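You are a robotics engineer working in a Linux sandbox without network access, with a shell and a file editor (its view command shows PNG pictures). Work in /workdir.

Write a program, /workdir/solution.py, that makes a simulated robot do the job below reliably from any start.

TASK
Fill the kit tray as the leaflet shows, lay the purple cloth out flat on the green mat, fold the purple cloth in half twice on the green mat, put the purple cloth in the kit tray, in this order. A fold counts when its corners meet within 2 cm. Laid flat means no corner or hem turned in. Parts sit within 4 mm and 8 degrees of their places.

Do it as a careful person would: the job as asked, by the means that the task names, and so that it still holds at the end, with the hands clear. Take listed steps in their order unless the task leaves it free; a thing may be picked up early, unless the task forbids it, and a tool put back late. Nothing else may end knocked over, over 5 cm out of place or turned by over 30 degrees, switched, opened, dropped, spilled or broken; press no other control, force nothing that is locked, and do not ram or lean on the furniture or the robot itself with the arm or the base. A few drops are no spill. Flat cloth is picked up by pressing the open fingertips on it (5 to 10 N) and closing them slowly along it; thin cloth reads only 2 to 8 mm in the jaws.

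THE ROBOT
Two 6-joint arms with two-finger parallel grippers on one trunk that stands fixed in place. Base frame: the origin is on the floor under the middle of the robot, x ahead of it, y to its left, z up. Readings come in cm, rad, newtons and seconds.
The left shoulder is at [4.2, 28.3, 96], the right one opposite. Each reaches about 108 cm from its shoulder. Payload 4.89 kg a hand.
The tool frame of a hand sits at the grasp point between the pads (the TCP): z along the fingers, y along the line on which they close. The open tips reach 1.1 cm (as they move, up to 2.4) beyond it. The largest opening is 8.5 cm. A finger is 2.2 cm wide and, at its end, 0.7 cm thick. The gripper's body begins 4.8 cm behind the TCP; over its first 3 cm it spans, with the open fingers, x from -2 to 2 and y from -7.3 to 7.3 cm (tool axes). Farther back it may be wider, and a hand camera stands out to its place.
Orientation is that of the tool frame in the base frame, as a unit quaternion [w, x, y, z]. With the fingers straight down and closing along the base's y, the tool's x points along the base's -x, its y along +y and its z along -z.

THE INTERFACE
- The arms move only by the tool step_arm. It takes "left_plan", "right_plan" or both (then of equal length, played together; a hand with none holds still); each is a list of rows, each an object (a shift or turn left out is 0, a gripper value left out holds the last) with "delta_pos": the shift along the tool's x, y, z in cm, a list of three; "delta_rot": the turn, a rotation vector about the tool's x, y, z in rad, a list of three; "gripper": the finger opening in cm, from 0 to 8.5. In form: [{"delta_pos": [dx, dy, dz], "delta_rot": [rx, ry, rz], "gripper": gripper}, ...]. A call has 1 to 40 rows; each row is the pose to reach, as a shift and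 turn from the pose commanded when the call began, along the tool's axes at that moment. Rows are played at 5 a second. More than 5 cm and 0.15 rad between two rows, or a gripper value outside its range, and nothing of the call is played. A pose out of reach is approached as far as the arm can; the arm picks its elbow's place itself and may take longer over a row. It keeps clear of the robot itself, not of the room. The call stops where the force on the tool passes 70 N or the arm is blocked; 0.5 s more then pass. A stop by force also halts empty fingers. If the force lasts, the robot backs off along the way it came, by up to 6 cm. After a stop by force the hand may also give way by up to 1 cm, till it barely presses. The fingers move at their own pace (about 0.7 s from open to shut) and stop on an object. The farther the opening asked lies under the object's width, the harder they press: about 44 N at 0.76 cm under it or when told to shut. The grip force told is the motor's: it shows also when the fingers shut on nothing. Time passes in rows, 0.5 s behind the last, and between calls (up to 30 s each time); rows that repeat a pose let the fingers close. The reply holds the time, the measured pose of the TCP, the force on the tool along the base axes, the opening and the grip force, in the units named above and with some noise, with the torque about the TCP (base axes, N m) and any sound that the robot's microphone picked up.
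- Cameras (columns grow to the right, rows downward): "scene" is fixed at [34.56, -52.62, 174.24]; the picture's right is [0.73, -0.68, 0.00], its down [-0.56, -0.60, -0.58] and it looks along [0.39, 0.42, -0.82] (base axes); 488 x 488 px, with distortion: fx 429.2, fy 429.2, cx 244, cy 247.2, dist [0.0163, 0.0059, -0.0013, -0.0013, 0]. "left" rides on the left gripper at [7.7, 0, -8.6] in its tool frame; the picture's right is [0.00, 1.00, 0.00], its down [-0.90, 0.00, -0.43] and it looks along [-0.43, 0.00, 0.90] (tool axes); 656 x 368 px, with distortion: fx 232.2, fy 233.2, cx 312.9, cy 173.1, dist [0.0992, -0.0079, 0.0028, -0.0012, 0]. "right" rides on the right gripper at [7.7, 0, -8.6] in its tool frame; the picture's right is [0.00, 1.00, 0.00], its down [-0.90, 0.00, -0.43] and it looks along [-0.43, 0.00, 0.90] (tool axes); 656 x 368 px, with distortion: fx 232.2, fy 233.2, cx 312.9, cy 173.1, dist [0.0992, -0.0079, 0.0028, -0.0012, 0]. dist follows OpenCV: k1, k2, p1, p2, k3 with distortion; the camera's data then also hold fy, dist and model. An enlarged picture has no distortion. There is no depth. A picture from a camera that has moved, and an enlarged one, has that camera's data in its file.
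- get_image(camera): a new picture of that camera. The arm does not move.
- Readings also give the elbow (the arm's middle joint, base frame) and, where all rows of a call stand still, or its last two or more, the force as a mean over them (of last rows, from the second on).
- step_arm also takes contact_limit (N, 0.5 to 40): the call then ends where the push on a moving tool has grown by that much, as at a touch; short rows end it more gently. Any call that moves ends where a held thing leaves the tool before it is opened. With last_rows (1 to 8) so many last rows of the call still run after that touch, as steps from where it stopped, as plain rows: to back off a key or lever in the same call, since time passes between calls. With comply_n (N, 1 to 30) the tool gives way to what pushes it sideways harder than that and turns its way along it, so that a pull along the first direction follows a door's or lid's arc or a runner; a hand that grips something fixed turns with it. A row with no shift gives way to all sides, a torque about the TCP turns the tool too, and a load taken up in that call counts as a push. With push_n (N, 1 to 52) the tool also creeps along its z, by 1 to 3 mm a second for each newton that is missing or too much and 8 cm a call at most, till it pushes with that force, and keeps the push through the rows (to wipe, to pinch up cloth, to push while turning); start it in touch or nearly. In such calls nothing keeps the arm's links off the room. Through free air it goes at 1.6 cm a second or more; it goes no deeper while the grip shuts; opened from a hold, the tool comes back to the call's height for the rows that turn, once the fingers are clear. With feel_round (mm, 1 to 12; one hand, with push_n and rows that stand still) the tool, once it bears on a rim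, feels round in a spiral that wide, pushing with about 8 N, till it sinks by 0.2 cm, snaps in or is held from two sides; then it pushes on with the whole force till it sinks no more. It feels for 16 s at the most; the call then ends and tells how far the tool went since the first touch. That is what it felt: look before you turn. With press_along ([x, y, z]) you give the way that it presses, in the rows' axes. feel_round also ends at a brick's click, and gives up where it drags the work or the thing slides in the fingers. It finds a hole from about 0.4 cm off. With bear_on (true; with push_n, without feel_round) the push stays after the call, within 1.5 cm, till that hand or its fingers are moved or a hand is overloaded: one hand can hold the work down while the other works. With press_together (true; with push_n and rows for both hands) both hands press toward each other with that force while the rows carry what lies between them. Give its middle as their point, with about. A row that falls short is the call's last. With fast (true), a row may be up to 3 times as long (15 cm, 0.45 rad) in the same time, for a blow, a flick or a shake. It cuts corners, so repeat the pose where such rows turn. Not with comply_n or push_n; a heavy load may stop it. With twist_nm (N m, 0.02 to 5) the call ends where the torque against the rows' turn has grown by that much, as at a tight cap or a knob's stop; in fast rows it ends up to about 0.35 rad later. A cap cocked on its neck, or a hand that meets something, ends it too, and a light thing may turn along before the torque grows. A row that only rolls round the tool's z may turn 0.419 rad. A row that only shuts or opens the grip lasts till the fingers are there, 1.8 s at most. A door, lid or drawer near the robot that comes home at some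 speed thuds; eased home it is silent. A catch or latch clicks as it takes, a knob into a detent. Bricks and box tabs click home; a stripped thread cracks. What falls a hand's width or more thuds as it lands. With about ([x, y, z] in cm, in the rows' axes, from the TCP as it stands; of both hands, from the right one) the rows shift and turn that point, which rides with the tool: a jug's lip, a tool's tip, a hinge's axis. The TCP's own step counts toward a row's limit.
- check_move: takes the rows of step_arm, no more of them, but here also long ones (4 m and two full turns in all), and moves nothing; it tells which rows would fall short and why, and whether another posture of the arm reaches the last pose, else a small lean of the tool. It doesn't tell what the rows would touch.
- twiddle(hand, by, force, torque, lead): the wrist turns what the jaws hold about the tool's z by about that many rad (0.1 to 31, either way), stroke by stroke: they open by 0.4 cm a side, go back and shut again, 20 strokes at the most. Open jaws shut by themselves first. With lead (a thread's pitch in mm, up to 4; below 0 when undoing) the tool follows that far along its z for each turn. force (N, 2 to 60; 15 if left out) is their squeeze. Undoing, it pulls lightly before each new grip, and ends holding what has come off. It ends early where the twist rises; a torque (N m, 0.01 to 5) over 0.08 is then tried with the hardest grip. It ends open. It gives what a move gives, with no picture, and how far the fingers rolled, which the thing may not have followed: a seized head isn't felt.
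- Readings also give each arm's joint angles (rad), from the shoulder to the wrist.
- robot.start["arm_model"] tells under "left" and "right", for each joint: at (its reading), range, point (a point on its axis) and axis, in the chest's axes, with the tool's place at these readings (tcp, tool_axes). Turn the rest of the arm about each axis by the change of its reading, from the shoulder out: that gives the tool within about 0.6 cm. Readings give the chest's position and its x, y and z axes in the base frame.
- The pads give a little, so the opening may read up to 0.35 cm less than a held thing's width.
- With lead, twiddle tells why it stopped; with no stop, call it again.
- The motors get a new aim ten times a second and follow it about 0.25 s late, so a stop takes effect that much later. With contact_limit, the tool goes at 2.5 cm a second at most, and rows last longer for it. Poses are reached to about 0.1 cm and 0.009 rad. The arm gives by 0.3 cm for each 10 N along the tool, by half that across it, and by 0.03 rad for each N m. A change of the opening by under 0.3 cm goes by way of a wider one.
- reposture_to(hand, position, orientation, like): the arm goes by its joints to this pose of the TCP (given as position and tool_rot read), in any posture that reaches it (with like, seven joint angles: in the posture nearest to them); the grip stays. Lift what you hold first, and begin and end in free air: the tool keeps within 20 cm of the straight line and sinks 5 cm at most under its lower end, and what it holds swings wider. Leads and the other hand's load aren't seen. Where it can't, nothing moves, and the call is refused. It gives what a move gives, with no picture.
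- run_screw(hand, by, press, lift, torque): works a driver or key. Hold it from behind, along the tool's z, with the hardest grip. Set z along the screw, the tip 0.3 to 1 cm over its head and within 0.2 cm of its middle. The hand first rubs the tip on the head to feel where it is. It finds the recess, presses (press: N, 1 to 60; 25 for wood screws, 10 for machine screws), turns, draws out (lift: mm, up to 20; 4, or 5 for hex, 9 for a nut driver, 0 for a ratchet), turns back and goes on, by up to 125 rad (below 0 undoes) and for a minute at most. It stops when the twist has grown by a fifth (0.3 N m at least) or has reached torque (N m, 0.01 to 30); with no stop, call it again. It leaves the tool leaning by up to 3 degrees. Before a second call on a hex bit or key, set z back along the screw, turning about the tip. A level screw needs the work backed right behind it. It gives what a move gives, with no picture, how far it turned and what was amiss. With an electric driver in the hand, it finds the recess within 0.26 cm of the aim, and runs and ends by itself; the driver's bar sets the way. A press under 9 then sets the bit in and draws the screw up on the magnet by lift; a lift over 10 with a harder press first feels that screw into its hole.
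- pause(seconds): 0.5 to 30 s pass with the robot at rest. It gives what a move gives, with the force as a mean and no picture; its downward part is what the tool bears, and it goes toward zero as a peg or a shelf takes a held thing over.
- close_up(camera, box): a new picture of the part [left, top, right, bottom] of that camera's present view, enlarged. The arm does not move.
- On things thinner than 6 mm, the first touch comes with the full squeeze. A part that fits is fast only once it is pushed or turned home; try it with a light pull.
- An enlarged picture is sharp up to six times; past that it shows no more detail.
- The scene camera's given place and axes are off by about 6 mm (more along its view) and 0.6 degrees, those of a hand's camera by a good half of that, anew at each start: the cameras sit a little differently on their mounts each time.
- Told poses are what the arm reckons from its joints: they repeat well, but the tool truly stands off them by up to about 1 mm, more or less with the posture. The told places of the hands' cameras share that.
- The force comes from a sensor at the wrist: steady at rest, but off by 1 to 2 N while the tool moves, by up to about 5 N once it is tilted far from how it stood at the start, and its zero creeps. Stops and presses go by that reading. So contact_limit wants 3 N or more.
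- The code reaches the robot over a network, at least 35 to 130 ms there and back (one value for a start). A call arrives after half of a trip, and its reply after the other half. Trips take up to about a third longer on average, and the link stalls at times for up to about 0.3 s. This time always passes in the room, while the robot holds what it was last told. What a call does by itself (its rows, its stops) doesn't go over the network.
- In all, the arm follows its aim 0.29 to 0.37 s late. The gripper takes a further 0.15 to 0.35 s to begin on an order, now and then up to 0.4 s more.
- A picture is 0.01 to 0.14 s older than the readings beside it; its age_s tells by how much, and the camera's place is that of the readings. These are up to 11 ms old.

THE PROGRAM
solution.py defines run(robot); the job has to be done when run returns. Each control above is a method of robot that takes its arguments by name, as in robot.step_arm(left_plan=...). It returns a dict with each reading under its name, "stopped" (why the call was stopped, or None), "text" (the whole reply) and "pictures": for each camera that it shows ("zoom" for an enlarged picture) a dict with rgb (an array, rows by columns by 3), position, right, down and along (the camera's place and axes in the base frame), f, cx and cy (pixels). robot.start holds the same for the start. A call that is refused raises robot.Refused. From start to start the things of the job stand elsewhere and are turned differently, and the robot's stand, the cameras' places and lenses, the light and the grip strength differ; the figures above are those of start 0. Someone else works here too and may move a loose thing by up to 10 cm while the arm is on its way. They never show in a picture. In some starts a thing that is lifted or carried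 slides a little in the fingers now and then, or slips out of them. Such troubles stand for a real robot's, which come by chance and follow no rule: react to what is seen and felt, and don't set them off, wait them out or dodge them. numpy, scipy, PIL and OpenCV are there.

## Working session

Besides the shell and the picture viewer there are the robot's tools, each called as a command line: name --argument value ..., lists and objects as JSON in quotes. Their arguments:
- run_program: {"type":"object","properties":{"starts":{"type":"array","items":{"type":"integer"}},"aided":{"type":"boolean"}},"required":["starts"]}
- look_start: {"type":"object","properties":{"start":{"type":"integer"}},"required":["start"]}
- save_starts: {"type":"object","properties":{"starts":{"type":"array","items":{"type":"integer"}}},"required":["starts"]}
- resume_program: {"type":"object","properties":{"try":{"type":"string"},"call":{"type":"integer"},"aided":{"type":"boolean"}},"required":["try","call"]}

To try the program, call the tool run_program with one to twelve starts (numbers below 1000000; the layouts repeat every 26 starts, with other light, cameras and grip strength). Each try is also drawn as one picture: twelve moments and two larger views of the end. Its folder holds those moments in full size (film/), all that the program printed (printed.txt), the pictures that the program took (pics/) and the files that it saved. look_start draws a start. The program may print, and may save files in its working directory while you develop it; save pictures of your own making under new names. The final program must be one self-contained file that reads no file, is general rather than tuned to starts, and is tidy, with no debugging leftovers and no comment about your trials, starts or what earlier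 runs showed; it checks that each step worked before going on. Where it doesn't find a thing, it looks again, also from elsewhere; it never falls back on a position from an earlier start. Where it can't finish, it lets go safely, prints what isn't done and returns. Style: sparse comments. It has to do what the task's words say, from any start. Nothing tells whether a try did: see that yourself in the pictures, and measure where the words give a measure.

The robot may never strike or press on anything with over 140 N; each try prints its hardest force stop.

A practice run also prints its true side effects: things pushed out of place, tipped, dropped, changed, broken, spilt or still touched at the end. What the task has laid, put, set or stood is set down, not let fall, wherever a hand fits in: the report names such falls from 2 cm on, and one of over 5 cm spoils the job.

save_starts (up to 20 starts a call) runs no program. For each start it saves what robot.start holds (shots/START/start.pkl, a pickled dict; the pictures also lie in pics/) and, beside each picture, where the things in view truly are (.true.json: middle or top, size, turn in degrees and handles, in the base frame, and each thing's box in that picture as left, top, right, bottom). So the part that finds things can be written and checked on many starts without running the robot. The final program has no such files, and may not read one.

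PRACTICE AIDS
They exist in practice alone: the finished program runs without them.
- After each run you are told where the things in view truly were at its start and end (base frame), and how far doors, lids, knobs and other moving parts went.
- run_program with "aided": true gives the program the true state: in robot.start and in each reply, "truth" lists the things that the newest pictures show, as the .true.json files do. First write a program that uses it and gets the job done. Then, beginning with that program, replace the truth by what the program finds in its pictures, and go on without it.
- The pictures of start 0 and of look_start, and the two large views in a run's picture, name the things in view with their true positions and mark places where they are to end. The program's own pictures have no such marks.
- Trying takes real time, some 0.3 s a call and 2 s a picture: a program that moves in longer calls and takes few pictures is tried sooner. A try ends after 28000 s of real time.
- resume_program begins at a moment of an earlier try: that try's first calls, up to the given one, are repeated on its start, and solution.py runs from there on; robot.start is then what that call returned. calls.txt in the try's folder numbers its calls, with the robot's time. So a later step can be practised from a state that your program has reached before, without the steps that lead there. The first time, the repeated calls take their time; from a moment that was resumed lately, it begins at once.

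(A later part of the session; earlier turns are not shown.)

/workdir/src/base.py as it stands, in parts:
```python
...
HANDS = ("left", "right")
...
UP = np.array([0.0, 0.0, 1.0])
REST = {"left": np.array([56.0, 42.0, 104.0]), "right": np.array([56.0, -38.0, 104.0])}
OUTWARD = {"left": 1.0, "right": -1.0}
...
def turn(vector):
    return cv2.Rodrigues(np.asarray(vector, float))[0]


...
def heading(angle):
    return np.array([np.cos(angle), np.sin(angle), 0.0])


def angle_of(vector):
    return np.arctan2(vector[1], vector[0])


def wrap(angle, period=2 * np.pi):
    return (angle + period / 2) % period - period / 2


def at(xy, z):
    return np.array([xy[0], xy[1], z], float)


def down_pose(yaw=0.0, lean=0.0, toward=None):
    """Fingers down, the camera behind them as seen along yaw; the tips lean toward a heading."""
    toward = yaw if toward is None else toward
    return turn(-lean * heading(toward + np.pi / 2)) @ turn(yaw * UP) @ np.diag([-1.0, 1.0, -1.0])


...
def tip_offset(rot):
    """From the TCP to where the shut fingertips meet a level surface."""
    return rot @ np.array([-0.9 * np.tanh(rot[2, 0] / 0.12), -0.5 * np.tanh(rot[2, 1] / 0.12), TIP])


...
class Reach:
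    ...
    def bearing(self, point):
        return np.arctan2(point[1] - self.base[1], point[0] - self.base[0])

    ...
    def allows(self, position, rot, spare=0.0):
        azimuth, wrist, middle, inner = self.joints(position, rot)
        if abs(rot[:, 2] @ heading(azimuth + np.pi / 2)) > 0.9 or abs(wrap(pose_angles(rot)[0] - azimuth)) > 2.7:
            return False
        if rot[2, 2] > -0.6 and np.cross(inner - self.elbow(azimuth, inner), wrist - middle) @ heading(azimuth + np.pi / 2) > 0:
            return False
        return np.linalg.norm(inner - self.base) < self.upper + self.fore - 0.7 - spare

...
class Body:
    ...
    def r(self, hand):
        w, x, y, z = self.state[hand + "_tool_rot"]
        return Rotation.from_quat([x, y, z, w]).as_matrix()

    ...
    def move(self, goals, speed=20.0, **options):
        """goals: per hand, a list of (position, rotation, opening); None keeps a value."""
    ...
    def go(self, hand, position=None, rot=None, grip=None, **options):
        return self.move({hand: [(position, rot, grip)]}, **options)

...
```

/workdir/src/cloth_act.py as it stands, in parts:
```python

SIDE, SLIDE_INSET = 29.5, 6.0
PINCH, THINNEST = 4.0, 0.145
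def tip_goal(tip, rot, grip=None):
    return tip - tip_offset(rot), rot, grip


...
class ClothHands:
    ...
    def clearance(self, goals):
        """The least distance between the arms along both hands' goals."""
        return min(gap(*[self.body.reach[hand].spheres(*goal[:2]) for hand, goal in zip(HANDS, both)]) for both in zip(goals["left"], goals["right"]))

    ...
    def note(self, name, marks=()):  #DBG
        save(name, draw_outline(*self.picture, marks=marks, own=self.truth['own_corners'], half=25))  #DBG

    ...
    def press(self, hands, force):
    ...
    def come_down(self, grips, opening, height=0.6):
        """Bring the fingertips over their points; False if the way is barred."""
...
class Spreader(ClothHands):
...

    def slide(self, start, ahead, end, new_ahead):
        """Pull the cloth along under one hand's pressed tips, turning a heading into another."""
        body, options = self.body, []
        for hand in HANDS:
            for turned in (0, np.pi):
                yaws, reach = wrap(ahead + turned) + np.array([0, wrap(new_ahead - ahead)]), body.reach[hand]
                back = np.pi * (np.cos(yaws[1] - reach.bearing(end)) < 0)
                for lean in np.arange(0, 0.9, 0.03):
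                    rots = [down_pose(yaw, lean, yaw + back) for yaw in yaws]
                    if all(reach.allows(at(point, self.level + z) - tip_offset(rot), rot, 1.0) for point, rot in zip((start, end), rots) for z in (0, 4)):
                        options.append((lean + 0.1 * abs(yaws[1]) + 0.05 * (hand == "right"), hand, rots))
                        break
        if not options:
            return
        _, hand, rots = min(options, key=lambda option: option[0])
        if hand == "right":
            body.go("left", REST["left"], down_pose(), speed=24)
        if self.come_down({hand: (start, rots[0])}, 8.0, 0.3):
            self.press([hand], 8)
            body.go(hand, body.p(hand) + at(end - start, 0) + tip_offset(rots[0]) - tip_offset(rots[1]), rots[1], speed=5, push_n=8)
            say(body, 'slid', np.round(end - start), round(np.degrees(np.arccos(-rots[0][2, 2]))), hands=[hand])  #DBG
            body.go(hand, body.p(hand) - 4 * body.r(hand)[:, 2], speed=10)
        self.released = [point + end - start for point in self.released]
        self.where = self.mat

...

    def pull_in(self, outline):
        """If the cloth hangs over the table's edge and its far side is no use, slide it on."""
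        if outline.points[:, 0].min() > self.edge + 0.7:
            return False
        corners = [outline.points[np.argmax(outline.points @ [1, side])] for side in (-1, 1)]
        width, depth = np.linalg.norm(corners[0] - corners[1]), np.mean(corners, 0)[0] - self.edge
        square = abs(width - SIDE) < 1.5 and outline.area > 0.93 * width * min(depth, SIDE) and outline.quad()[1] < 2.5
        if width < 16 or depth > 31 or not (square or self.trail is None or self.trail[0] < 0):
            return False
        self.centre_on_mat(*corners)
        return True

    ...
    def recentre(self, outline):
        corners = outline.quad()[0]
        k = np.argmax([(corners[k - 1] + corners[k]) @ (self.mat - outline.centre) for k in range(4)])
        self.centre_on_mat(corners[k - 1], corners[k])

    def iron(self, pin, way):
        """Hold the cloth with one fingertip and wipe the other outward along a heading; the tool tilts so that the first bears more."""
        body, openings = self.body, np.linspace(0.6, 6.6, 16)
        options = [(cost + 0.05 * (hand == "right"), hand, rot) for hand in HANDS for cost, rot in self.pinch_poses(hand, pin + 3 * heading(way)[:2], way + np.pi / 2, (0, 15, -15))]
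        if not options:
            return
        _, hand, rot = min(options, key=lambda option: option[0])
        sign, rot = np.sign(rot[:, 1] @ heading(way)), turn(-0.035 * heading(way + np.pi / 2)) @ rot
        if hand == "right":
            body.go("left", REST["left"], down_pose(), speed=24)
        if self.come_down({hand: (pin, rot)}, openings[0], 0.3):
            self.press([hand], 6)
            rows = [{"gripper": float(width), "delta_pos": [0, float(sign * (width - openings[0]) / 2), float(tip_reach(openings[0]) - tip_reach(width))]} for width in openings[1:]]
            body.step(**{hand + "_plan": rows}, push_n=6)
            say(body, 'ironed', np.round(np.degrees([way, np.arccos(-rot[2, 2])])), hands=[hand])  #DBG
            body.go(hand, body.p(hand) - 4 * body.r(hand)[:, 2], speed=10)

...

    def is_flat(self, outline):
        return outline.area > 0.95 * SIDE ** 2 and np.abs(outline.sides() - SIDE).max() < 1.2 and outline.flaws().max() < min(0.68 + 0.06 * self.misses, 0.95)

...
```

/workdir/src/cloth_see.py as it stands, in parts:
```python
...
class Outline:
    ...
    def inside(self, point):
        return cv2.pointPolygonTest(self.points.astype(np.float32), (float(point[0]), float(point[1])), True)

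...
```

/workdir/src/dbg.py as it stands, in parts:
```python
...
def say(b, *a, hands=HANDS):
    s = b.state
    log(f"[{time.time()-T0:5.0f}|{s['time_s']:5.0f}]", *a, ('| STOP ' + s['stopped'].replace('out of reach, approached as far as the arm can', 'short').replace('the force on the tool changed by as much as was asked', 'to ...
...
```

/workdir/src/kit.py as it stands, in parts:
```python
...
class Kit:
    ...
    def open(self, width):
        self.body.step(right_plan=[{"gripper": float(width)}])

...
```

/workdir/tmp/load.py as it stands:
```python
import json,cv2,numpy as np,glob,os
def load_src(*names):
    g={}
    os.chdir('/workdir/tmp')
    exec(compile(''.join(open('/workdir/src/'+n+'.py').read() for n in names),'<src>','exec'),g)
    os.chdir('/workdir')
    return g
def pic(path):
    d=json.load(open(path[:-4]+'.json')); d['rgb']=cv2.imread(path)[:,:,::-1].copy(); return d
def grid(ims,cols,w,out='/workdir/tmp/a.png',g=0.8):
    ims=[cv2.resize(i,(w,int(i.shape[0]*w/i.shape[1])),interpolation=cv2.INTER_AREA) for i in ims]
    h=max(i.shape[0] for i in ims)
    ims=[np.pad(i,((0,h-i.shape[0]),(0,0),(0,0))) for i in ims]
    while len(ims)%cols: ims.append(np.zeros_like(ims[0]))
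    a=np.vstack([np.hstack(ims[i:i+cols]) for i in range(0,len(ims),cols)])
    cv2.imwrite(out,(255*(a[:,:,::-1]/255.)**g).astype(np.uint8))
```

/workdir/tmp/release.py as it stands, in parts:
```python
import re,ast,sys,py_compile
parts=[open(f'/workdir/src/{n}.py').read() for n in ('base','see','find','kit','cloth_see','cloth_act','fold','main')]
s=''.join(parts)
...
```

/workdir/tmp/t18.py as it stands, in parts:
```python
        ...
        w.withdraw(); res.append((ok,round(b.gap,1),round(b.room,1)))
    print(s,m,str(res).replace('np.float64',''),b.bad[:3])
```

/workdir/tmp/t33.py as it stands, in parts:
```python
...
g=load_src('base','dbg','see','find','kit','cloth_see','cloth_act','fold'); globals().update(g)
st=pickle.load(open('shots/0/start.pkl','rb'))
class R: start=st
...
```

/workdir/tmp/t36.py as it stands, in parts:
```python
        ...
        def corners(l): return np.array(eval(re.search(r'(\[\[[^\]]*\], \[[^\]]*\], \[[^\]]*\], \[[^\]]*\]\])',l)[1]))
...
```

```bash
cd /workdir && cat src/kit.py
```

```text
PART_GRIP, BLOCK_GRIP, WALL_GRIP = 5.6, 4.4, 4.0
HOVER = {"tray": 30.0}


def hand_shape(width):
    """Rows of x, y, z and radius, in the tool's frame, that cover the hand at an opening; the pads come first."""
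    half, tip = width / 2, tip_reach(width)
    finger = [(x, half + 0.35, tip - z, 0.45) for x in (-0.7, 0.7) for z in (0.4, 1.6, 2.8)]
    finger += [(0, half + 1.3, tip - 4.4, 1.4), (0, half / 2 + 3.4, -4.5, 1.6), (0, 4.3 + width / 10, -7, 2.2), (0, 1.5, -7, 2.2)]
    return np.array([(x, side * y, z, radius) for x, y, z, radius in finger for side in (1, -1)] + [(7.9, 0, -9.5, 2.2), (0, 0, -11, 4.0), (0, 0, -15, 5.5)])


def thing_shape(name):
    size = SIZES[name]
    if name in PARTS:
        return np.array([[0, 0, z, size[0] / 2] for z in np.linspace(1.5, size[2] - 1, 4)])
    corners = box_corners(size)[:4]
    return np.array([[*point[:2], 2.0, 0.0] for k in range(4) for point in np.linspace(corners[k - 1], corners[k], 16)])


def placed(shape, position, rot):
    return np.column_stack([position + shape[:, :3] @ rot.T, shape[:, 3]])


def moved_with(position, rot, start, end):
    """A pose after it has gone along with a thing from one place to another."""
    change = end.axes @ start.axes.T
    return end.foot + change @ (position - start.foot), change @ rot


def distances(name, place, points):
    size, local = SIZES[name], place.local(points)
    if name in PARTS:
        beside = np.linalg.norm(local[:, :2], axis=1) - size[0] / 2
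    else:
        beside = np.linalg.norm(np.maximum(np.abs(local[:, :2]) - size[:2] / 2, 0), axis=1)
    if name == "tray":
        beside = np.maximum(beside, 10.5 - np.abs(local[:, :2] - [0, COMPARTMENT]).max(1))
    return np.hypot(np.maximum(beside, 0), np.maximum(np.abs(local[:, 2] - size[2] / 2) - size[2] / 2, 0))


class Kit:
    """The right hand's work on the tray, the foam block and the parts."""

    def __init__(self, body, mat, edge):
        self.body, self.reach, self.mat, self.level, self.edge = body, body.reach["right"], mat, mat.foot[2], edge
        self.area = [edge, mat.foot[1] - 85], [edge + 55, mat.foot[1] + 25]
        self.places, self.packed, self.fallen, self.home, self.in_hand = {}, [], set(), None, None

    def pose(self):
        return self.body.p("right"), self.body.r("right")

    def go(self, position=None, rot=None, grip=None, **options):
        return self.body.go("right", position, rot, grip, **options)

    def open(self, width):
        self.body.step(right_plan=[{"gripper": float(width)}])

    def reaches(self, position, rot):
        return abs(pose_angles(rot)[0]) < 2.7 and all(self.reach.allows(position + z * UP, rot) for z in (0, 8))

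    def room(self, spheres, besides=()):
        """The least distance from spheres to the things whose places are known."""
        return min([(distances(name, place, spheres[:, :3]) - spheres[:, 3]).min() for name, place in self.places.items() if name not in besides] + [np.inf])

    def hand_room(self, position, rot, width, besides):
        spheres = placed(hand_shape(width), position, rot)
        return min(self.room(spheres, besides), (spheres[12:, 2] - spheres[12:, 3]).min() - self.level)

    def rise(self):
        position = self.pose()[0]
        if position[2] < self.level + 17:
            self.go(at(position, self.level + 18))

    def hover(self, point, height):
        yaw = self.reach.bearing(point)
        position = at(point[:2] - 3 * heading(yaw)[:2], self.level + height)
        while self.reach.leaning(position, yaw, most=0.5) is None:
            position = position - 2 * heading(yaw)
        self.rise()
        self.go(position, self.reach.leaning(position, yaw), 8.5, speed=24)

    def loose(self):
        return [name for name in ("block", *PARTS) if name not in self.packed]

    def note(self, name, place):
        """Note a thing's place; what is packed goes along with the tray."""
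        if name == "tray" and self.packed:
            place = resting(Place(place.foot, self.places[name].yaw + wrap(place.yaw - self.places[name].yaw, np.pi)), self.mat)
            for packed in self.packed:
                self.places[packed] = Place(*moved_with(self.places[packed].foot, self.places[packed].axes, self.places["tray"], place))
        self.places[name] = place

    def scan(self, names):
        """Take a picture; gives it, and the rough places that it shows for the things."""
        camera, seen = self.body.picture("right"), {}
        for name in names:
            places = spot(camera, name, self.level, *self.area, self.places.get("tray"), name in self.fallen)
            if places:
                seen[name] = places
                log('   scan', versus(self.body, name, places[0]))  #DBG
                if name not in self.places or (name != "tray" and np.linalg.norm(places[0].foot - self.places[name].foot) > 2):
                    self.places[name] = places[0]
        return camera, seen

    def search(self, names, first=0):
        """Look over the table from one lookout after another until the things have been seen."""
        seen = {}
        for x, y in np.roll([(8, -36), (25, -54), (9, -62), (23, -20)], -first, 0):
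            self.hover(np.array([self.edge + x, self.mat.foot[1] + y]), 44)
            seen.update(self.scan(names)[1])
            if len(seen) == len(names):
                break
        return seen

    def locate(self, name, others=()):
        """A thing's exact place, from a picture above it; if it is no longer there it is searched for."""
        rough = self.places.get(name)
        for attempt in range(6):
            rough = rough or self.search([name], attempt).get(name, [None])[0]
            if rough is not None:
                self.hover(rough(SIZES[name][2] / 2 * UP), HOVER.get(name, 20.0))
                camera, seen = self.scan(dict.fromkeys([name, *others]))
                if name in seen and all(np.linalg.norm(place.foot - rough.foot) > 6 for place in seen[name]):
                    rough = seen[name][0]
                    continue
                place = max((measure(camera, name, place, self.mat) for place in seen.get(name, [rough])), key=lambda place: place.support)
                say(self.body, 'locate', versus(self.body, name, place), hands=[])  #DBG
                if place.support > 0.55:
                    self.note(name, place)
                    return self.places[name]
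            rough = None
            self.fallen.add(name)
        raise Stuck(f"the {TITLES[name]} was not found")

    def target(self, name):
        """Where the leaflet has a thing, by the places of the tray and of the block in it."""
        if name == "block":
            return Place(self.places["tray"]([0, SLOT, FLOOR]), self.places["tray"].axes)
        return Place(self.places["block"]([PARTS[name].hole, 0, BLOCK_SIZE[2] - HOLE_DEPTH]), self.places["block"].axes)

    def grip_poses(self, name, place):
        """(cost, lean, position, orientation) of the ways to take a thing that the arm reaches."""
        bearing = self.reach.bearing(place.foot)
        if not place.upright:
            for half in (0, np.pi):
                for lean in np.arange(-0.9, 0.5, 0.15):
                    rot = down_pose(wrap(angle_of(place.axes[:, 2]) + half), lean)
                    position = at(place([0, 0, 3.2]), place.foot[2] - PARTS[name].radius + 0.4) - tip_offset(rot)
                    if self.reaches(position, rot):
                        yield 0.5 * abs(lean), lean, position, rot
            return
        if name == "block":
            ways = [(place([offset, 0, BLOCK_GRIP]), wrap(place.yaw + half), 0.15 * abs(offset)) for offset in np.arange(-8, 8.1, 2) for half in (0, np.pi)]
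        else:
            ways = [(place([0, 0, PART_GRIP]), bearing + off, 0.0) for off in np.arange(-2.1, 2.11, 0.15)]
        for position, yaw, cost in ways:
            for lean in np.arange(0, 0.8, 0.04):
                rot = place.axes @ turn(-place.yaw * UP) @ down_pose(yaw, lean, yaw + np.pi * (np.cos(yaw - bearing) < 0))
                if self.reaches(position, rot):
                    yield cost + 4 * lean + 0.25 * abs(wrap(yaw - bearing)), lean, position, rot
                    break

    def grips(self, name, place):
        """The ways to take a thing at a place for which the hand has room, the best first."""
        found = []
        for cost, lean, position, rot in self.grip_poses(name, place):
            view = self.room(np.column_stack([np.linspace(place.foot + 2 * UP, position + rot @ [7.7, 0, -16], 9)[1:5], np.zeros(4)]), [name])
            for spare in (1.0, 0.6):
                width = SIZES[name][1] + 2 * spare
                room = self.hand_room(position, rot, width, [name])
                if room > 0.1:
                    found.append(SimpleNamespace(cost=cost + 2 * max(1.5 - room, 0) + 0.4 * max(1.5 - view, 0) - spare, position=position, rot=rot, width=width, lean=lean))
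                    break
        return sorted(found, key=lambda grip: grip.cost)

    def direct_grip(self, name, place):
        """The best upright grip with which a thing can go straight to its place in the tray, or None."""
        for grip in self.grips(name, place) if place.upright else ():
            if grip.lean == 0 and (name in PARTS or self.reaches(*moved_with(grip.position, grip.rot, place, self.target(name)))):
                return grip
        return None

    def free_spots(self, name, place, margin):
        """Points of the bare table within easy reach, the nearest to a thing first."""
        points = [np.array([x, y, self.level]) for x in np.arange(self.edge + 6, self.edge + 38, 3.0) for y in self.mat.foot[1] - np.arange(22, 72, 3.0)]
        points = [point for point in points if self.reach.allows(point + 14 * UP, down_pose(), 2.0) and self.room(np.array([[*(point + UP), 0]]), [name]) > margin]
        tray = self.places["tray"]
        return sorted((point for point in points if (np.abs(tray.local(point))[:2] > TRAY_SIZE[:2] / 2).any()), key=lambda point: np.linalg.norm(point - place.foot))

    def stages(self, name, place, point):
        """The places at a point of the table that bring a thing a step nearer to being packed, the best first."""
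        if name == "block":
            return [Place(point, place.yaw + yaw) for yaw in (0, 0.6, -0.6, 1.2, -1.2)]
        if place.upright:
            return [Place(point, place.axes)]
        stood = turn(np.pi / 2 * unit(np.cross(place.axes[:, 2], UP))) @ place.axes
        return [Place(point, turn((self.reach.bearing(point) + off - angle_of(place.axes[:, 2])) * UP) @ stood) for off in (0, 0.6, -0.6)]

    def staging(self, name, place):
        """A grip for a thing that cannot go straight to the tray, and a free place from which it can."""
        grips = self.grips(name, place)
        for margin in (7.0, 4.5, 2.5) if grips else ():
            for point in self.free_spots(name, place, margin + 1.5)[:40]:
                for stage in self.stages(name, place, point):
                    shape = placed(thing_shape(name), stage.foot, stage.axes)
                    if shape[:, 0].min() < self.edge + 3 or self.room(shape, [name]) < margin:
                        continue
                    for grip in grips:
                        end = moved_with(grip.position, grip.rot, place, stage)
                        if end[1][2, 2] < -0.55 and self.reaches(*end) and self.hand_room(*end, grip.width, [name]) > 1:
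                            if self.direct_grip(name, stage):
                                return grip, stage
                            break
        if not place.upright:
            for point in self.free_spots(name, place, 11)[:60]:
                for side in (1.2, -1.2):
                    stage = place.changed(point + PARTS[name].radius * UP - place.foot, (self.reach.bearing(point) + side - angle_of(place.axes[:, 2])) * UP)
                    for grip in grips:
                        end = moved_with(grip.position, grip.rot, place, stage)
                        if self.reaches(*end) and self.hand_room(*end, grip.width, [name]) > 1 and any(later.lean < -0.8 and later.rot[:, 2] @ stage.axes[:, 2] < 0 for later in self.grips(name, stage)):
                            return grip, stage
        raise Stuck(f"no way was found to take the {TITLES[name]}")

    def look_closely(self, name, place, spans, up_to=np.inf):
        camera = self.body.close_up("right", place(box_corners(SIZES[name] + 2)))
        place = fit_block([camera], place, spans=spans) if name == "block" else fit_part(camera, place, name, up_to, spans)
        say(self.body, 'close look', versus(self.body, name, place), hands=[])  #DBG
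        return place

    def pick(self, name, grip):
        """Take a thing, looking again on the way down; False if it has moved or is not in the fingers."""
        planned = self.places[name]
        say(self.body, 'grip', np.round(np.degrees([pose_angles(grip.rot)[0], grip.lean])), round(grip.cost, 2), grip.width, hands=[])  #DBG
        self.go(at(grip.position, self.level + 19), grip.rot, grip.width, speed=24)
        self.go(at(grip.position, self.level + 14))
        place = self.look_closely(name, planned, (0.6, 0.3, 0.12))
        if place.support < 0.45:
            return False
        position, rot = moved_with(grip.position, grip.rot, planned, place)
        self.go(at(position, self.level + 13.5), rot)
        if self.go(position, speed=12, contact_limit=4):
            say(self.body, 'barred', hands=['right'])  #DBG
            return False
        last = self.look_closely(name, place, (0.4, 0.15), 3.0 if place.upright else np.inf)
        if last.support < 0.35 or np.linalg.norm(last.foot - place.foot) > 0.6:
            return False
        self.open(0)
        say(self.body, 'gripped', hands=['right'])  #DBG
        if not self.holds(name):
            self.open(grip.width)
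            return False
        self.places[name], (position, rot) = place, self.pose()
        centred = rot.T @ (place.foot - position) * [1, 0, 1]
        self.in_hand = centred, rot.T @ place.axes
        return True

    def holds(self, name):
        return abs(self.body.opening("right") - SIZES[name][1]) < 0.6

    def carried(self):
        position, rot = self.pose()
        return Place(position + rot @ self.in_hand[0], rot @ self.in_hand[1])

    def look_at_held(self, name, also=np.zeros((0, 3))):
        """Measure how the thing sits in the fingers; gives the picture."""
        expected = self.carried()
        camera = self.body.close_up("right", np.vstack([expected(box_corners(SIZES[name] + [1, 1, 0])), also]))
        if name == "block":
            place = fit_block([camera], expected, loose=(1, 1, 1, 0.1, 0.1, 0.05), spans=(0.8, 0.4, 0.2, 0.1))
        else:
            place = fit_part(camera, expected, name, 3.0, (0.8, 0.25, 0.1))
        position, rot = self.pose()
        say(self.body, 'held', versus(self.body, name, place), 'moved', np.round(rot.T @ (place.foot - expected.foot), 2), np.round(np.degrees(rot.T @ turn_vector(place.axes @ expected.axes.T)), 1), hands=[])  #DBG
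        if place.support > 0.45:
            self.in_hand = rot.T @ (place.foot - position), rot.T @ place.axes
        return camera

    def bring(self, name, place, height, **options):
        """Move the held thing to so high over a place."""
        position, rot = moved_with(*self.pose(), self.carried(), place)
        stopped = self.go(position + height * (place.axes[:, 2] if place.upright else UP), rot, **options)
        if not self.holds(name):
            say(self.body, 'SLIPPED', hands=['right'])  #DBG
            raise Slipped
        return stopped

    def bring_over(self, name, place):
        """Lift the held thing clear of what lies on its way, and carry it over a place."""
        start = self.carried()
        way = np.linspace(start.foot, place.foot, 30)[:, :2]
        near = [other for other in self.places if other != name and np.linalg.norm(way - self.places[other].foot[:2], axis=1).min() < 9 + (SIZES[name][0] + SIZES[other][0]) / 2]
        top = max([self.level + 4.5] + [self.places[other].foot[2] + SIZES[other][2] for other in near]) + (2.0 if start.upright else 5.0)
        self.bring(name, start, max(top - start.foot[2], 0), speed=12)
        self.bring(name, place, top - place.foot[2], speed=16)

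    def release(self, name):
        self.open(SIZES[name][1] + 1.4)
        self.go(at(self.pose()[0], self.level + 15), speed=12)

    def set_down(self, name, place):
        self.bring_over(name, place)
        if name == "block":
            self.look_at_held(name)
        if not self.bring(name, place, 2.5, speed=12, contact_limit=4):
            self.bring(name, place, -1.5, speed=2, contact_limit=3)
        say(self.body, 'set down', np.round(self.carried().foot, 2), hands=['right'])  #DBG
        self.places[name] = place
        self.release(name)

    def feel_in(self, name, place, force):
        """Feel round for the opening on whose rim the held thing stands; gives its height over its place."""
        self.body.step(right_plan=[{}] * 3, push_n=force, feel_round=4)
        say(self.body, 'felt', np.round(place.local(self.carried().foot), 2), hands=['right'])  #DBG
        if not self.holds(name):
            raise Slipped
        return place.local(self.carried().foot)[2]

    def insert_block(self):
        slot = self.target("block")
        self.bring_over("block", slot)
        self.bring("block", slot, 5.0, speed=10, contact_limit=4)
        self.look_at_held("block")
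        self.bring("block", slot, 4.2, speed=6)
        self.bring("block", slot, 4.0)
        lowest = max(TRAY_SIZE[2] - FLOOR + 2.1 - self.in_hand[0][2], -0.3)
        self.bring("block", slot, lowest, speed=2, contact_limit=4)
        height = slot.local(self.carried().foot)[2]
        say(self.body, 'lowered', round(height, 2), hands=['right'])  #DBG
        return height < 1.6 or self.feel_in("block", slot, 8) < 1.6

    def hole_for(self, name):
        """The part's hole, turned so that the fingers close across the block."""
        hole = self.target(name)
        along = self.reach.bearing(hole.foot) + wrap(hole.yaw - self.reach.bearing(hole.foot), np.pi)
        return Place(hole.foot, hole.axes @ turn((self.carried().yaw + along - pose_angles(self.pose()[1])[0] - hole.yaw) * UP))

    def insert_part(self, name):
        hole = self.hole_for(name)
        self.bring_over(name, hole)
        self.bring(name, hole, HOLE_DEPTH + 2.8, speed=10, contact_limit=4)
        before = self.carried()
        camera = self.look_at_held(name, hole(box_corners(np.array([8, 8, HOLE_DEPTH]))[4:]))
        block = fit_block([camera], self.places["block"], self.loose(), (1, 1, 0, 0, 0, 0.01), (0.4, 0.2, 0.08))
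        say(self.body, 'hole', versus(self.body, 'block', block), np.round(block.foot - self.places['block'].foot, 2), hands=[])  #DBG
        if block.support < 0.15 or np.linalg.norm(self.carried().foot - before.foot) > 0.35:
            return False
        self.places["block"] = block
        hole = self.hole_for(name)
        self.bring(name, hole, HOLE_DEPTH + 1.3, speed=6, contact_limit=4)
        self.bring(name, hole, HOLE_DEPTH + 1.1, contact_limit=4)
        self.bring(name, hole, -0.8, speed=2, contact_limit=4)
        height = hole.local(self.carried().foot)[2]
        say(self.body, 'lowered', round(height, 2), hands=['right'])  #DBG
        return height < 0.6 or self.feel_in(name, hole, 10) < 1.3

    def confirm(self, name):
        """Whether the pictures show a thing in its place in the tray."""
        self.places[name] = target = self.target(name)
        if name in PARTS:
            camera = self.body.close_up("right", target(box_corners(SIZES[name] + 2)))
            say(self.body, 'confirm', shows_part(camera, target, name), versus(self.body, name, target), hands=[])  #DBG
            return shows_part(camera, target, name)
        cameras = []
        for side in (-7, 7):
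            self.hover(target.foot + side * heading(self.reach.bearing(target.foot) + np.pi / 2), 22)
            cameras.append(self.body.close_up("right", target(box_corners(BLOCK_SIZE + 2))))
        self.places[name] = place = fit_block(cameras, target, loose=(1, 1, 0.5, 0, 0, 0.1), spans=(0.5, 0.25, 0.1), outer=False)
        say(self.body, 'confirm', versus(self.body, name, place), np.round(target.local(place.foot), 2), hands=[])  #DBG
        return place.support > 0.5 and np.abs(target.local(place.foot)).max() < 0.6

    def missing(self):
        """The parts that are not seen in their holes, from either side."""
        names, block = list(PARTS), self.places["block"].foot
        for side in (7, -7):
            if names:
                self.hover(block + side * heading(self.reach.bearing(block) + np.pi / 2), 26)
                names = [name for name in names if not self.confirm(name)]
        return names

    def pack(self, name):
        for _ in range(10):
            place = self.locate(name, self.loose())
            grip, stage = self.direct_grip(name, place), None
            if grip is None:
                grip, stage = self.staging(name, place)
            try:
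                if not self.pick(name, grip):
                    continue
                if stage is not None:
                    self.set_down(name, stage)
                    continue
                if self.insert_block() if name == "block" else self.insert_part(name):
                    self.release(name)
                    if self.confirm(name):
                        return self.packed.append(name)
                else:
                    self.set_down(name, Place(*moved_with(self.carried().foot, self.carried().axes, Place(*self.pose()), Place(grip.position, grip.rot))))
                self.ready_tray()
            except Slipped:
                self.fallen.add(name)
                del self.places[name]
                self.rise()
                self.body.robot.pause(seconds=2)
        raise Stuck(f"the {TITLES[name]} is not in its place")

    def fill(self):
        self.search(["tray", *self.loose()])
        self.ready_tray()
        self.pack("block")
        while self.loose():
            if any(name not in self.places for name in self.loose()):
                self.search(self.loose())
            self.pack(min(self.loose(), key=lambda name: min([grip.cost for grip in self.grips(name, self.places[name])] + [50]) if name in self.places else 99))

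    def ready_tray(self):
        """Find the tray, and pull it nearer if its holes would lie beyond the upright hand's reach."""
        tray = self.locate("tray", self.loose())
        shifts = sorted((np.array([x, y, 0]) for x in np.arange(-18, 0.1) for y in np.arange(-10, 6.1)), key=np.linalg.norm)
        for margin in (1.5, 0.5):
            for shift in shifts:
                if all(self.reach.allows(tray([x, SLOT, 13.5]) + shift, down_pose(), max(margin, 0.5) if shift.any() else 0.3) for x in (-7.6, 7.82)):
                    outline = placed(thing_shape("tray"), tray.foot + shift, tray.axes)
                    if not shift.any():
                        return
                    if outline[:, 0].min() > self.edge - 6 and self.room(outline, ["tray", *self.packed]) > margin:
                        return self.move_tray(tray.changed(shift))
        raise Stuck("the tray is out of reach")

    def tray_stations(self, tray, goal, outward):
        """(place, lift) on the tray's way; to get on to the mat, the wall facing outward leads with a corner and is lifted."""
        stations = [(resting(goal, self.mat), 0.0)]
        if overlap(tray, self.mat) > 1 or overlap(goal, self.mat) < -1:
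            return stations
        for swing in (0, 0.25, -0.25):
            entry = Place(goal.foot, tray.yaw + swing)
            corners = box_corners(TRAY_SIZE)[:4]
            ahead, own = entry(corners)[:, 1], corners @ heading(outward) > 0
            if ahead[own].max() > ahead[~own].max() + 4.2:
                entry = entry.changed([0, -max(overlap(entry, self.mat) - 2.5, 0), 0])
                return [(tray, 1.2), (entry, 1.2), (resting(entry, self.mat), 0.0)] + stations
        return None

    def wall_grip(self, tray, goal):
        """The best grip on a wall of the tray's large compartment, and the hand's poses from there to the goal."""
        walls = [((x, 0.11 - TRAY_SIZE[1] / 2), -np.pi / 2) for x in (0, -4, 4, -8, 8)]
        walls += [((side * (TRAY_SIZE[0] / 2 - 0.11), y), np.pi * (side < 0)) for side in (1, -1) for y in (2, -2, -6, -10)]
        found, way = [], unit(goal.foot - tray.foot)
        for point, outward in walls:
            stations = self.tray_stations(tray, goal, outward)
            for yaw in wrap(tray.yaw + outward + np.array([1, -1]) * np.pi / 2) if stations else ():
                for lean in (0, 0.15, 0.3):
                    rot = down_pose(yaw, lean, yaw + np.pi * (np.cos(yaw - self.reach.bearing(tray.foot)) < 0))
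                    position = tray([*point, WALL_GRIP - TIP]) - TIP * rot[:, 2]
                    poses = [(position, rot)] + [moved_with(position, rot, tray, place.changed(lift * UP)) for place, lift in stations]
                    room = min(self.hand_room(position, rot, 2.6, ["tray"]), self.hand_room(*poses[-1], 2.6, ["tray", *self.packed]))
                    if room > 0.5 and all(self.reaches(*pose) for pose in poses):
                        lever = abs(np.cross(position - tray([0, 2, 0]), way)[2])
                        found.append((0.05 * lever - way @ heading(tray.yaw + outward) + 0.1 * abs(yaw) + 3 * lean + max(2 - room, 0), poses))
                        break
        if not found:
            raise Stuck("no wall of the tray can be taken")
        return min(found, key=lambda grip: grip[0])[1]

    def move_tray(self, goal):
        """Take the tray by a wall and slide it to a place on the table."""
        for _ in range(5):
            tray = self.places["tray"]
            if np.linalg.norm(goal.foot - tray.foot) < 1.2 and abs(wrap(goal.yaw - tray.yaw)) < 0.12:
                return
            (position, rot), *poses = self.wall_grip(tray, goal)
            say(self.body, 'wall', np.round(tray.local(position), 1), round(np.degrees(pose_angles(rot)[0])), len(poses), hands=[])  #DBG
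            self.go(at(position, self.level + 20), rot, 2.6, speed=24)
            self.go(position + 11 * UP)
            if not self.go(position, contact_limit=4):
                self.open(0)
                say(self.body, 'wall gripped', hands=['right'])  #DBG
                if self.body.opening("right") > 0.1:
                    self.home = self.home or tray
                    self.body.move({"right": [(*pose, None) for pose in poses]}, speed=2.5, contact_limit=15)
                    say(self.body, 'wall moved', hands=['right'])  #DBG
                    self.note("tray", resting(Place(*moved_with(tray.foot, tray.axes, Place(position, rot), Place(*self.pose()))), self.mat))
                self.open(2.6)
            self.locate("tray")
        raise Stuck("the tray could not be moved")

    def aside(self, tray):
        corners = tray(box_corners(TRAY_SIZE)) - tray.foot
        return Place([self.edge + 3 - corners[:, 0].min(), min(self.mat.foot[1] - 32, -22) - corners[:, 1].max(), self.level], tray.yaw)

    def clear_mat(self):
        """Slide the tray aside so that the cloth has room."""
        self.move_tray(self.aside(self.locate("tray")))

    def put_tray_back(self):
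        self.locate("tray")
        self.move_tray(self.home or self.places["tray"])
```

```bash
cd /workdir && cp src/cloth_act.py src/old/cloth_act_061.py && cp src/fold.py src/old/fold_061.py && cp src/cloth_see.py src/old/cloth_see_061.py && cat > tmp/t41.py <<'E'
import sys,pickle; sys.path.insert(0,'/workdir/tmp')
from load import *
g=load_src('base','dbg','see','find','kit','cloth_see','cloth_act','fold'); globals().update(g)
st=pickle.load(open('shots/0/start.pkl','rb'))
class R: start=st
b=Body(R())
def lean_for(hand,p,yaw,toward,spare):
    for lean in np.arange(0,1.2,0.02):
        rot=down_pose(yaw,lean,toward)
        if all(b.reach[hand].allows(at(p,74.2+z)-tip_offset(rot),rot,spare) for z in (0,4)): return round(lean,2)
for mx in (81.5,86.5):
    for my in (-3.5,1.5,6.5,11.5,16.5):
        row=[]
        for hand in HANDS:
            p=np.array([mx+14.75-1.0-2.0,my+OUTWARD[hand]*11]); be=b.reach[hand].bearing(p)
            row.append((round(np.degrees(be)),[lean_for(hand,p,y,y,1.0) for y in (0,be/2,be)]))
        print(mx,my,str(row).replace('np.float64',''))
E
python3 tmp/t41.py; grep -h "slid" runs/061_start*/log.txt | awk '{print}' | cut -c1-110 | head -40
```

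```text
81.5 -3.5 [(-22, [(0.18), (0.16), (0.16)]), (18, [(0.06), (0.06), (0.06)])]
81.5 1.5 [(-19, [(0.1), (0.08), (0.08)]), (20, [(0.14), (0.14), (0.14)])]
81.5 6.5 [(-16, [(0.02), (0.02), (0.02)]), (23, [(0.22), (0.22), (0.2)])]
81.5 11.5 [(-13, [(0.0), (0.0), (0.0)]), (26, [(0.32), (0.3), (0.3)])]
81.5 16.5 [(-9, [(0.0), (0.0), (0.0)]), (29, [(0.46), (0.42), (0.4)])]
86.5 -3.5 [(-20, [(0.38), (0.36), (0.36)]), (17, [(0.28), (0.26), (0.26)])]
86.5 1.5 [(-18, [(0.3), (0.3), (0.28)]), (19, [(0.34), (0.34), (0.32)])]
86.5 6.5 [(-15, [(0.24), (0.24), (0.22)]), (22, [(0.44), (0.42), (0.4)])]
86.5 11.5 [(-12, [(0.18), (0.18), (0.18)]), (25, [(0.58), (0.52), (0.5)])]
86.5 16.5 [(-9, [(0.14), (0.14), (0.14)]), (27, [(0.82), (0.68), (0.64)])]
[ 1715|  742] slid [16.  1.] 0  | l p[89.2, 11.4, 75.6] F[-3.3, 0.3, 8.7] o8.07 g3.6
[ 1741|  758] slid [-9.  1.] 0  | l p[63.8, 11.5, 75.6] F[3.2, -0.1, 7.8] o8.07 g3.2
[ 1769|  773] slid [ 9. -0.] 0  | l p[89.2, 11.4, 75.6] F[-2.7, 1.3, 8.6] o7.99 g3.4
[ 1955|  857] slid [ 6. -8.] 0  | l p[79.0, 3.5, 75.6] F[-1.9, 3.2, 8.5] o8.13 g3.8
[ 1994|  873] slid [-6. -0.] 0  | l p[64.3, 3.5, 75.6] F[3.5, 0.9, 7.0] o8.07 g2.4
[ 2160|  929] slid [-15.  -0.] 0  | l p[64.3, 3.5, 75.8] F[3.9, 0.7, 8.2] o8.07 g2.6
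[  523|  353] slid [14. -1.] 17  | r p[94.7, -3.6, 75.9] F[-1.6, -1.0, 1.6] o7.96 g1.0
[  831|  466] slid [15.  0.] 17  | r p[94.7, -3.5, 75.8] F[-1.9, -0.2, 3.4] o8.03 g1.3
[  855|  486] slid [2. 0.] 17  | r p[94.8, -3.6, 75.8] F[-2.8, -0.2, 4.3] o8.03 g1.3
[  989|  542] slid [6. 3.] 0  | l p[83.7, -0.1, 75.6] F[-2.7, -0.9, 8.4] o8.15 g3.9
[ 1019|  557] slid [-7. -1.] 0  | l p[68.9, -0.0, 75.6] F[3.1, 0.5, 7.8] o8.15 g3.1
[ 1052|  570] slid [-0.  0.] 0  | l p[74.9, -0.1, 75.7] F[1.9, -0.5, 7.8] o7.92 g4.8
[ 1193|  622] slid [-15.  -0.] 0  | l p[68.9, -0.3, 75.8] F[4.2, -0.8, 8.5] o8.15 g3.9
[  526|  366] slid [15. -0.] 0  | l p[89.2, 11.4, 75.6] F[-2.0, -1.5, 8.1] o8.16 g3.3
[  812|  468] slid [15. -1.] 0  | l p[89.3, 11.4, 75.6] F[-3.3, -0.1, 8.2] o8.11 g2.9
[  836|  485] slid [-12.  -1.] 0  | l p[63.7, 11.5, 75.6] F[3.1, -0.9, 8.2] o8.11 g3.2
[  861|  500] slid [10.  0.] 0  | l p[89.2, 11.4, 75.5] F[-2.1, 0.3, 8.9] o8.11 g3.6
[ 1070|  586] slid [-8.  0.] 0  | l p[63.8, 11.5, 75.6] F[3.3, -1.1, 6.5] o8.11 g2.5
[ 1100|  602] slid [13.  1.] 0  | l p[89.3, 11.4, 75.5] F[-2.8, -1.6, 9.4] o8.11 g4.1
[ 1302|  691] slid [ 6. -8.] 0  | l p[79.0, 3.5, 75.6] F[-1.1, 0.9, 7.7] o8.0 g3.4
[ 1329|  706] slid [-7. -0.] 0  | l p[64.2, 3.5, 75.6] F[3.4, -0.3, 7.5] o8.08 g2.9
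[ 1497|  760] slid [-15.  -0.] 0  | l p[64.3, 3.3, 75.7] F[3.1, -0.5, 8.3] o8.11 g3.0
[ 1087|  523] slid [7. 3.] 9  | l p[94.9, 11.4, 75.6] F[-1.7, -0.6, 5.3] o8.14 g1.5
[ 1118|  539] slid [-11.  -0.] 0  | l p[68.4, 11.5, 75.6] F[2.4, -0.3, 7.0] o8.06 g2.5
[ 1148|  553] slid [10.  1.] 9  | l p[94.9, 11.5, 75.7] F[-1.3, 0.7, 4.2] o8.03 g1.7
[ 1231|  599] slid [-10.  -1.] 0  | l p[68.4, 11.4, 75.5] F[3.0, 0.1, 7.9] o8.14 g3.0
[ 1260|  614] slid [10.  1.] 9  | l p[94.9, 11.6, 75.7] F[-1.9, 0.4, 4.7] o8.03 g1.8
[ 1466|  691] slid [14.  0.] 9  | l p[94.9, 11.5, 75.7] F[-1.3, 0.7, 4.0] o8.06 g1.0
[ 1499|  707] slid [-9.  1.] 0  | l p[68.5, 11.5, 75.5] F[2.9, -0.8, 7.6] o8.14 g2.7
[ 1530|  722] slid [9. 1.] 9  | l p[95.0, 11.5, 75.7] F[-1.9, 0.4, 5.3] o8.06 g1.2
[ 1565|  738] slid [-9. -0.] 0  | l p[68.4, 11.5, 75.5] F[2.7, 0.2, 8.1] o8.17 g3.2
[ 1596|  752] slid [9. 1.] 9  | l p[94.9, 11.5, 75.6] F[-1.9, 0.5, 5.1] o8.14 g2.1
[ 1757|  808] slid [28. 31.] 9  | l p[95.1, 11.5, 75.7] F[-2.6, 0.5, 9.1] o8.03 g4.2
[ 2649| 1065] slid [16. -1.] 9  | l p[94.9, 11.6, 75.6] F[-1.4, 1.5, 4.3] o8.06 g1.2
[ 2680| 1081] slid [-12.  -1.] 0  | l p[68.4, 11.5, 75.5] F[3.0, 0.9, 8.5] o8.17 g3.3
[ 2699| 1096] slid [10.  0.] 9  | l p[94.9, 11.4, 75.7] F[-1.3, 0.6, 4.5] o8.06 g2.0
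[  919|  540] slid [-6.  2.] 0  | l p[63.5, -3.6, 75.6] F[1.8, -0.2, 7.4] o8.06 g2.4
[  959|  560] slid [15.  0.] 5  | r p[89.8, -3.6, 75.7] F[-2.7, 0.7, 6.7] o8.0 g2.5
[ 1077|  613] slid [6. 4.] 0  | l p[78.9, -0.0, 75.6] F[-2.4, 0.0, 7.2] o8.13 g3.7
[ 1111|  629] slid [-7. -0.] 0  | l p[64.0, -0.1, 75.7] F[2.8, 0.8, 7.3] o8.03 g2.4
```

```bash
cd /workdir && python3 - <<'E'
p='src/cloth_act.py'; s=open(p).read()
a=s.index('    def slide(self, start, ahead, end, new_ahead):'); b=s.index('    def pull_in(self, outline):')
s=s[:a]+'''    def sliding_poses(self, hand, start, end, yaws, most):
        """The most upright orientations, at two yaws, in which a hand presses at two points; or None."""
        reach = self.body.reach[hand]
        back = np.pi * (np.cos(yaws[1] - reach.bearing(end)) < 0)
        for lean in np.arange(0, most, 0.03):
            rots = [down_pose(yaw, lean, yaw + back) for yaw in yaws]
            if all(reach.allows(at(point, self.level + z) - tip_offset(rot), rot, 1.3) for point, rot in zip((start, end), rots) for z in (0, 4)):
                return rots
        return None

    def drag(self, moves, opening):
        """Pull the cloth along under pressed fingertips; each hand has a start, an end and its orientations there."""
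        body = self.body
        if self.come_down({hand: (start, rots[0]) for hand, (start, _, rots) in moves.items()}, opening, 0.3):
            self.press(moves, 8)
            body.move({hand: [(body.p(hand) + at(end - start, 0) + tip_offset(rots[0]) - tip_offset(rots[1]), rots[1], None)]
                       for hand, (start, end, rots) in moves.items()}, speed=5, push_n=8)
            say(body, 'slid', *[(np.round(end - start).tolist(), round(np.degrees(np.arccos(-rots[0][2, 2])))) for start, end, rots in moves.values()], hands=moves)  #DBG
            body.move({hand: [(body.p(hand) - 4 * body.r(hand)[:, 2], None, None)] for hand in moves}, speed=10)
        shift = np.mean([end - start for start, end, _ in moves.values()], 0)
        self.released, self.where = [point + shift for point in self.released], self.mat

    def slide(self, start, ahead, end, new_ahead):
        """Drag the cloth with one hand, turning a heading into another."""
        options = []
        for hand in HANDS:
            for turned in (0, np.pi):
                yaws = wrap(ahead + turned) + np.array([0, wrap(new_ahead - ahead)])
                rots = self.sliding_poses(hand, start, end, yaws, 0.9)
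                if rots:
                    options.append((np.arccos(-rots[0][2, 2]) + 0.1 * abs(yaws[1]) + 0.05 * (hand == "right"), hand, rots))
        if options:
            _, hand, rots = min(options, key=lambda option: option[0])
            if hand == "right":
                self.body.go("left", REST["left"], down_pose(), speed=24)
            self.drag({hand: (start, end, rots)}, 8.0)

    def corner_moves(self, outline, middle, outward, half):
        """The moves that bring the far hem to its place on the mat with a fingertip on each of its corners, or None."""
        moves, goal = {}, self.mat + [SIDE / 2 - SHORT, 0]
        for hand in HANDS:
            corner = np.array([-1.8, OUTWARD[hand] * (half - 1.8), 0])
            yaw = self.body.reach[hand].bearing(goal + corner[:2])
            between = corner - OUTWARD[hand] * (PINCH / 2 + 0.3) * heading(yaw + np.pi / 2)
            start, end = middle + (turn(outward * UP) @ between)[:2], goal + between[:2]
            rots = self.sliding_poses(hand, start, end, (yaw + outward, yaw), 0.78)
            if rots is None or start[0] < self.edge + 2 or outline.inside(middle + (turn(outward * UP) @ corner)[:2]) < 0.8:
                return None
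            moves[hand] = start, end, rots
        ends = {hand: [tip_goal(at(point, self.level), rot) for point, rot in zip(points, rots)] for hand, (*points, rots) in moves.items()}
        return moves if self.clearance(ends) > 1.5 else None

    def centre_on_mat(self, outline, first, second):
        """Drag the cloth to its place on the mat by the hem between two corners, given counter-clockwise."""
        middle, outward, half = (first + second) / 2, wrap(angle_of(second - first) - np.pi / 2), np.linalg.norm(second - first) / 2
        moves = self.corner_moves(outline, middle, outward, half) if abs(outward) < 0.6 and abs(2 * half - SIDE) < 5 else None
        self.note('slide', [move[0] for move in moves.values()] if moves else [middle])  #DBG
        if moves:
            return self.drag(moves, PINCH)
        square = outward - wrap(outward, np.pi / 2)
        self.slide(middle - SLIDE_INSET * heading(outward)[:2], outward, self.mat - [SHORT, 0] + (SIDE / 2 - SLIDE_INSET) * heading(square)[:2], square)

'''+s[b:]
s=s.replace('SIDE, SLIDE_INSET = 29.5, 6.0','SIDE, SLIDE_INSET, SHORT = 29.5, 6.0, 1.2')
s=s.replace('self.centre_on_mat(*corners)','self.centre_on_mat(outline, *corners)').replace('self.centre_on_mat(corners[k - 1], corners[k])','self.centre_on_mat(outline, corners[k - 1], corners[k])')
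a=s.index('    def iron(self, pin, way):'); b=s.index('    def is_flat(self, outline):')
print(s[a:b][:50])
open('tmp/rest.txt','w').write(s[a:b])
open(p,'w').write(s)
E
sed -n 1,80p tmp/t37.py; grep -h "smooth" runs/061_start*/log.txt runs/060_start*/log.txt | head -70
```

```text
    def iron(self, pin, way):
        """Hold the 
import sys; sys.path.insert(0,'/workdir/tmp')
from t30 import *
import pickle
def all_looks(d):
    out,zs=looks(d)
    if not os.path.exists(d+'/state.pkl'): return []
    acts=[]
    for l in open(d+'/log.txt'):
        if re.match(r'\[ *\d+\| *(\d+)\] (look|in tray|edge|turned) \[\[',l): acts.append('')
        elif acts:
            if ' laid double' in l: acts[-1]='FOLD'
            elif ' laid over' in l: acts[-1]='FOLD2'
            elif '] laid' in l: acts[-1]={'1':'+','-1':'-'}[l.split('laid ')[1].split()[0]]+('W' if 'True' in l else 'n')
            elif '] slid' in l: acts[-1]='s'
            elif l.startswith('   op '): acts[-1]=l.split()[1]
    gains,fixes,foot,*_=pickle.load(open(d+'/state.pkl','rb')); level=foot[2]+0.2
    zs=zs[-len(out)-8:]; i=0; res=[]
    for k,a in zip(out,acts):
        k.act=a
        for n in range(i,len(zs)):
            f=zs[n][0]; hand='left' if os.path.exists(f.replace(os.path.basename(f),'%03d_left.png'%(int(os.path.basename(f).split('_')[0])-1))) else 'right'
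            c=Camera(pic(f),gains[hand]).fixed(fixes[hand]); o=cloth_outline(c,level+0.1)
            if o is not None and abs(o.area-k.area)<1.6:
                i=n+1; k.cam,k.o,k.level=c,o,level; res.append(k); break
    return res
def errors(k):
    q=k.o.quad()[0]; out=[]
    for j in range(4):
        c=k.own[np.argmin(np.linalg.norm(k.own[:,:2]-q[j],axis=1))]; out.append((np.linalg.norm(c[:2]-q[j]),c[2]-74.3))
    return np.array(out)
def view(k,half=19,step=0.1,centre=None):
    centre=k.o.centre if centre is None else centre
    im=ortho(k.cam,centre,half,step,k.level+0.1)
    f=lambda p:(int((centre[1]+half-p[1])/step),int((centre[0]+half-p[0])/step))
    for p in k.own: cv2.circle(im,f(p),5,(255,255,0),1)
    cv2.putText(im,f"{k.d.split('start')[1]} t{k.t} a{k.area} {k.act}",(4,16),0,0.55,(255,255,0),1)
    return im
if __name__=='__main__':
    ims=[]
    for run in sys.argv[1:]:
      for d in sorted(glob.glob('runs/%s_start*'%run),key=lambda d:int(d.split('start')[1])):
        L=all_looks(d)
        for k,nx in zip(L,L[1:]):
            if k.act=='FOLD':
                e=errors(k); print(d[5:],k.t,k.area,'err',np.round(e[:,0],1),'z',np.round(e[:,1],1),'flaws',np.round(k.o.flaws(),2),'shade',np.round(corner_shades(k.cam,k.o,k.level+0.1),2),'line %.2f'%darkest_line(k.o,k.level+0.1),'-> %.1f'%pairs(nx.own[:,:2])[0])
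                if run==sys.argv[1]: ims.append(view(k))
    grid(ims,4,400,'/workdir/tmp/m.png',0.75)
   smooth 0.3 [1.08 0.21 0.91 0.24] [0.35 0.03 0.05 0.03]
   smooth 0.3 [1.05 0.16 0.91 0.33] [0.34 0.01 0.05 0.03]
   smooth 5.6 [0.19 0.76 1.16 0.18] [0.02 0.05 0.06 0.08]
   smooth 0.2 [0.17 0.35 0.91 0.13] [0.02 0.04 0.02 0.07]
   smooth 0.3 [0.14 0.31 0.84 0.15] [0.02 0.02 0.02 0.07]
   smooth 7.3 [2.58 1.15 1.2  0.43] [ 0.15 -0.    0.05  0.07]
   smooth 0.2 [0.25 0.47 0.63 0.76] [0.1  0.02 0.03 0.07]
   smooth 1.3 [0.36 0.73 1.48 0.24] [ 0.04  0.04 -0.    0.05]
   smooth 0.6 [0.22 0.21 1.13 1.32] [0.04 0.02 0.01 0.02]
   smooth 1.3 [0.24 0.21 0.53 1.39] [0.05 0.03 0.01 0.03]
   smooth 0.6 [0.24 0.23 0.61 1.36] [0.04 0.02 0.02 0.03]
   smooth 2.5 [0.51 0.24 1.78 1.33] [0.05 0.02 0.05 0.05]
   smooth 1.3 [0.2  1.12 1.45 0.56] [0.02 0.02 0.02 0.06]
   smooth 1.3 [0.2  1.08 1.38 0.59] [0.02 0.02 0.03 0.07]
   smooth 3.8 [0.39 0.43 0.46 1.32] [0.05 0.03 0.03 0.09]
   smooth 6.7 [0.56 0.25 1.73 0.46] [0.06 0.02 0.02 0.08]
   smooth 7.1 [2.8  0.52 0.5  1.01] [0.07 0.02 0.03 0.12]
   smooth 5.6 [1.18 0.61 0.33 0.89] [0.06 0.02 0.04 0.21]
   smooth 0.1 [0.42 0.52 0.32 1.41] [0.02 0.03 0.05 0.08]
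   smooth 2.5 [0.91 1.6  0.31 0.72] [0.08 0.11 0.03 0.05]
   smooth 0.4 [0.76 0.74 2.16 0.31] [0.08 0.02 0.09 0.03]
   smooth 1.0 [0.23 0.2  1.75 0.28] [0.03 0.01 0.06 0.03]
   smooth 5.0 [1.15 0.47 1.23 1.28] [0.08 0.02 0.03 0.05]
   smooth 2.8 [0.2  0.57 1.27 1.87] [0.05 0.04 0.02 0.12]
   smooth 1.9 [0.61 0.93 1.69 0.25] [0.03 0.03 0.11 0.06]
   smooth 3.4 [0.43 0.74 1.34 0.29] [0.02 0.03 0.12 0.06]
   smooth 1.7 [0.49 0.46 0.89 0.35] [0.17 0.29 0.03 0.09]
   smooth 0.9 [0.38 0.46 0.79 0.37] [0.17 0.35 0.03 0.11]
   smooth 4.8 [0.44 0.41 0.24 0.29] [0.09 0.01 0.13 0.17]
   smooth 4.9 [0.4  0.38 0.25 0.34] [0.09 0.01 0.13 0.18]
   smooth 4.9 [0.35 0.33 0.28 0.35] [0.1  0.01 0.12 0.22]
   smooth 3.4 [1.46 0.62 0.48 0.74] [0.23 0.02 0.04 0.06]
   smooth 4.5 [0.29 0.52 0.48 0.3 ] [0.07 0.03 0.04 0.04]
   smooth 0.2 [0.81 0.63 1.05 0.43] [0.1  0.11 0.04 0.06]
```

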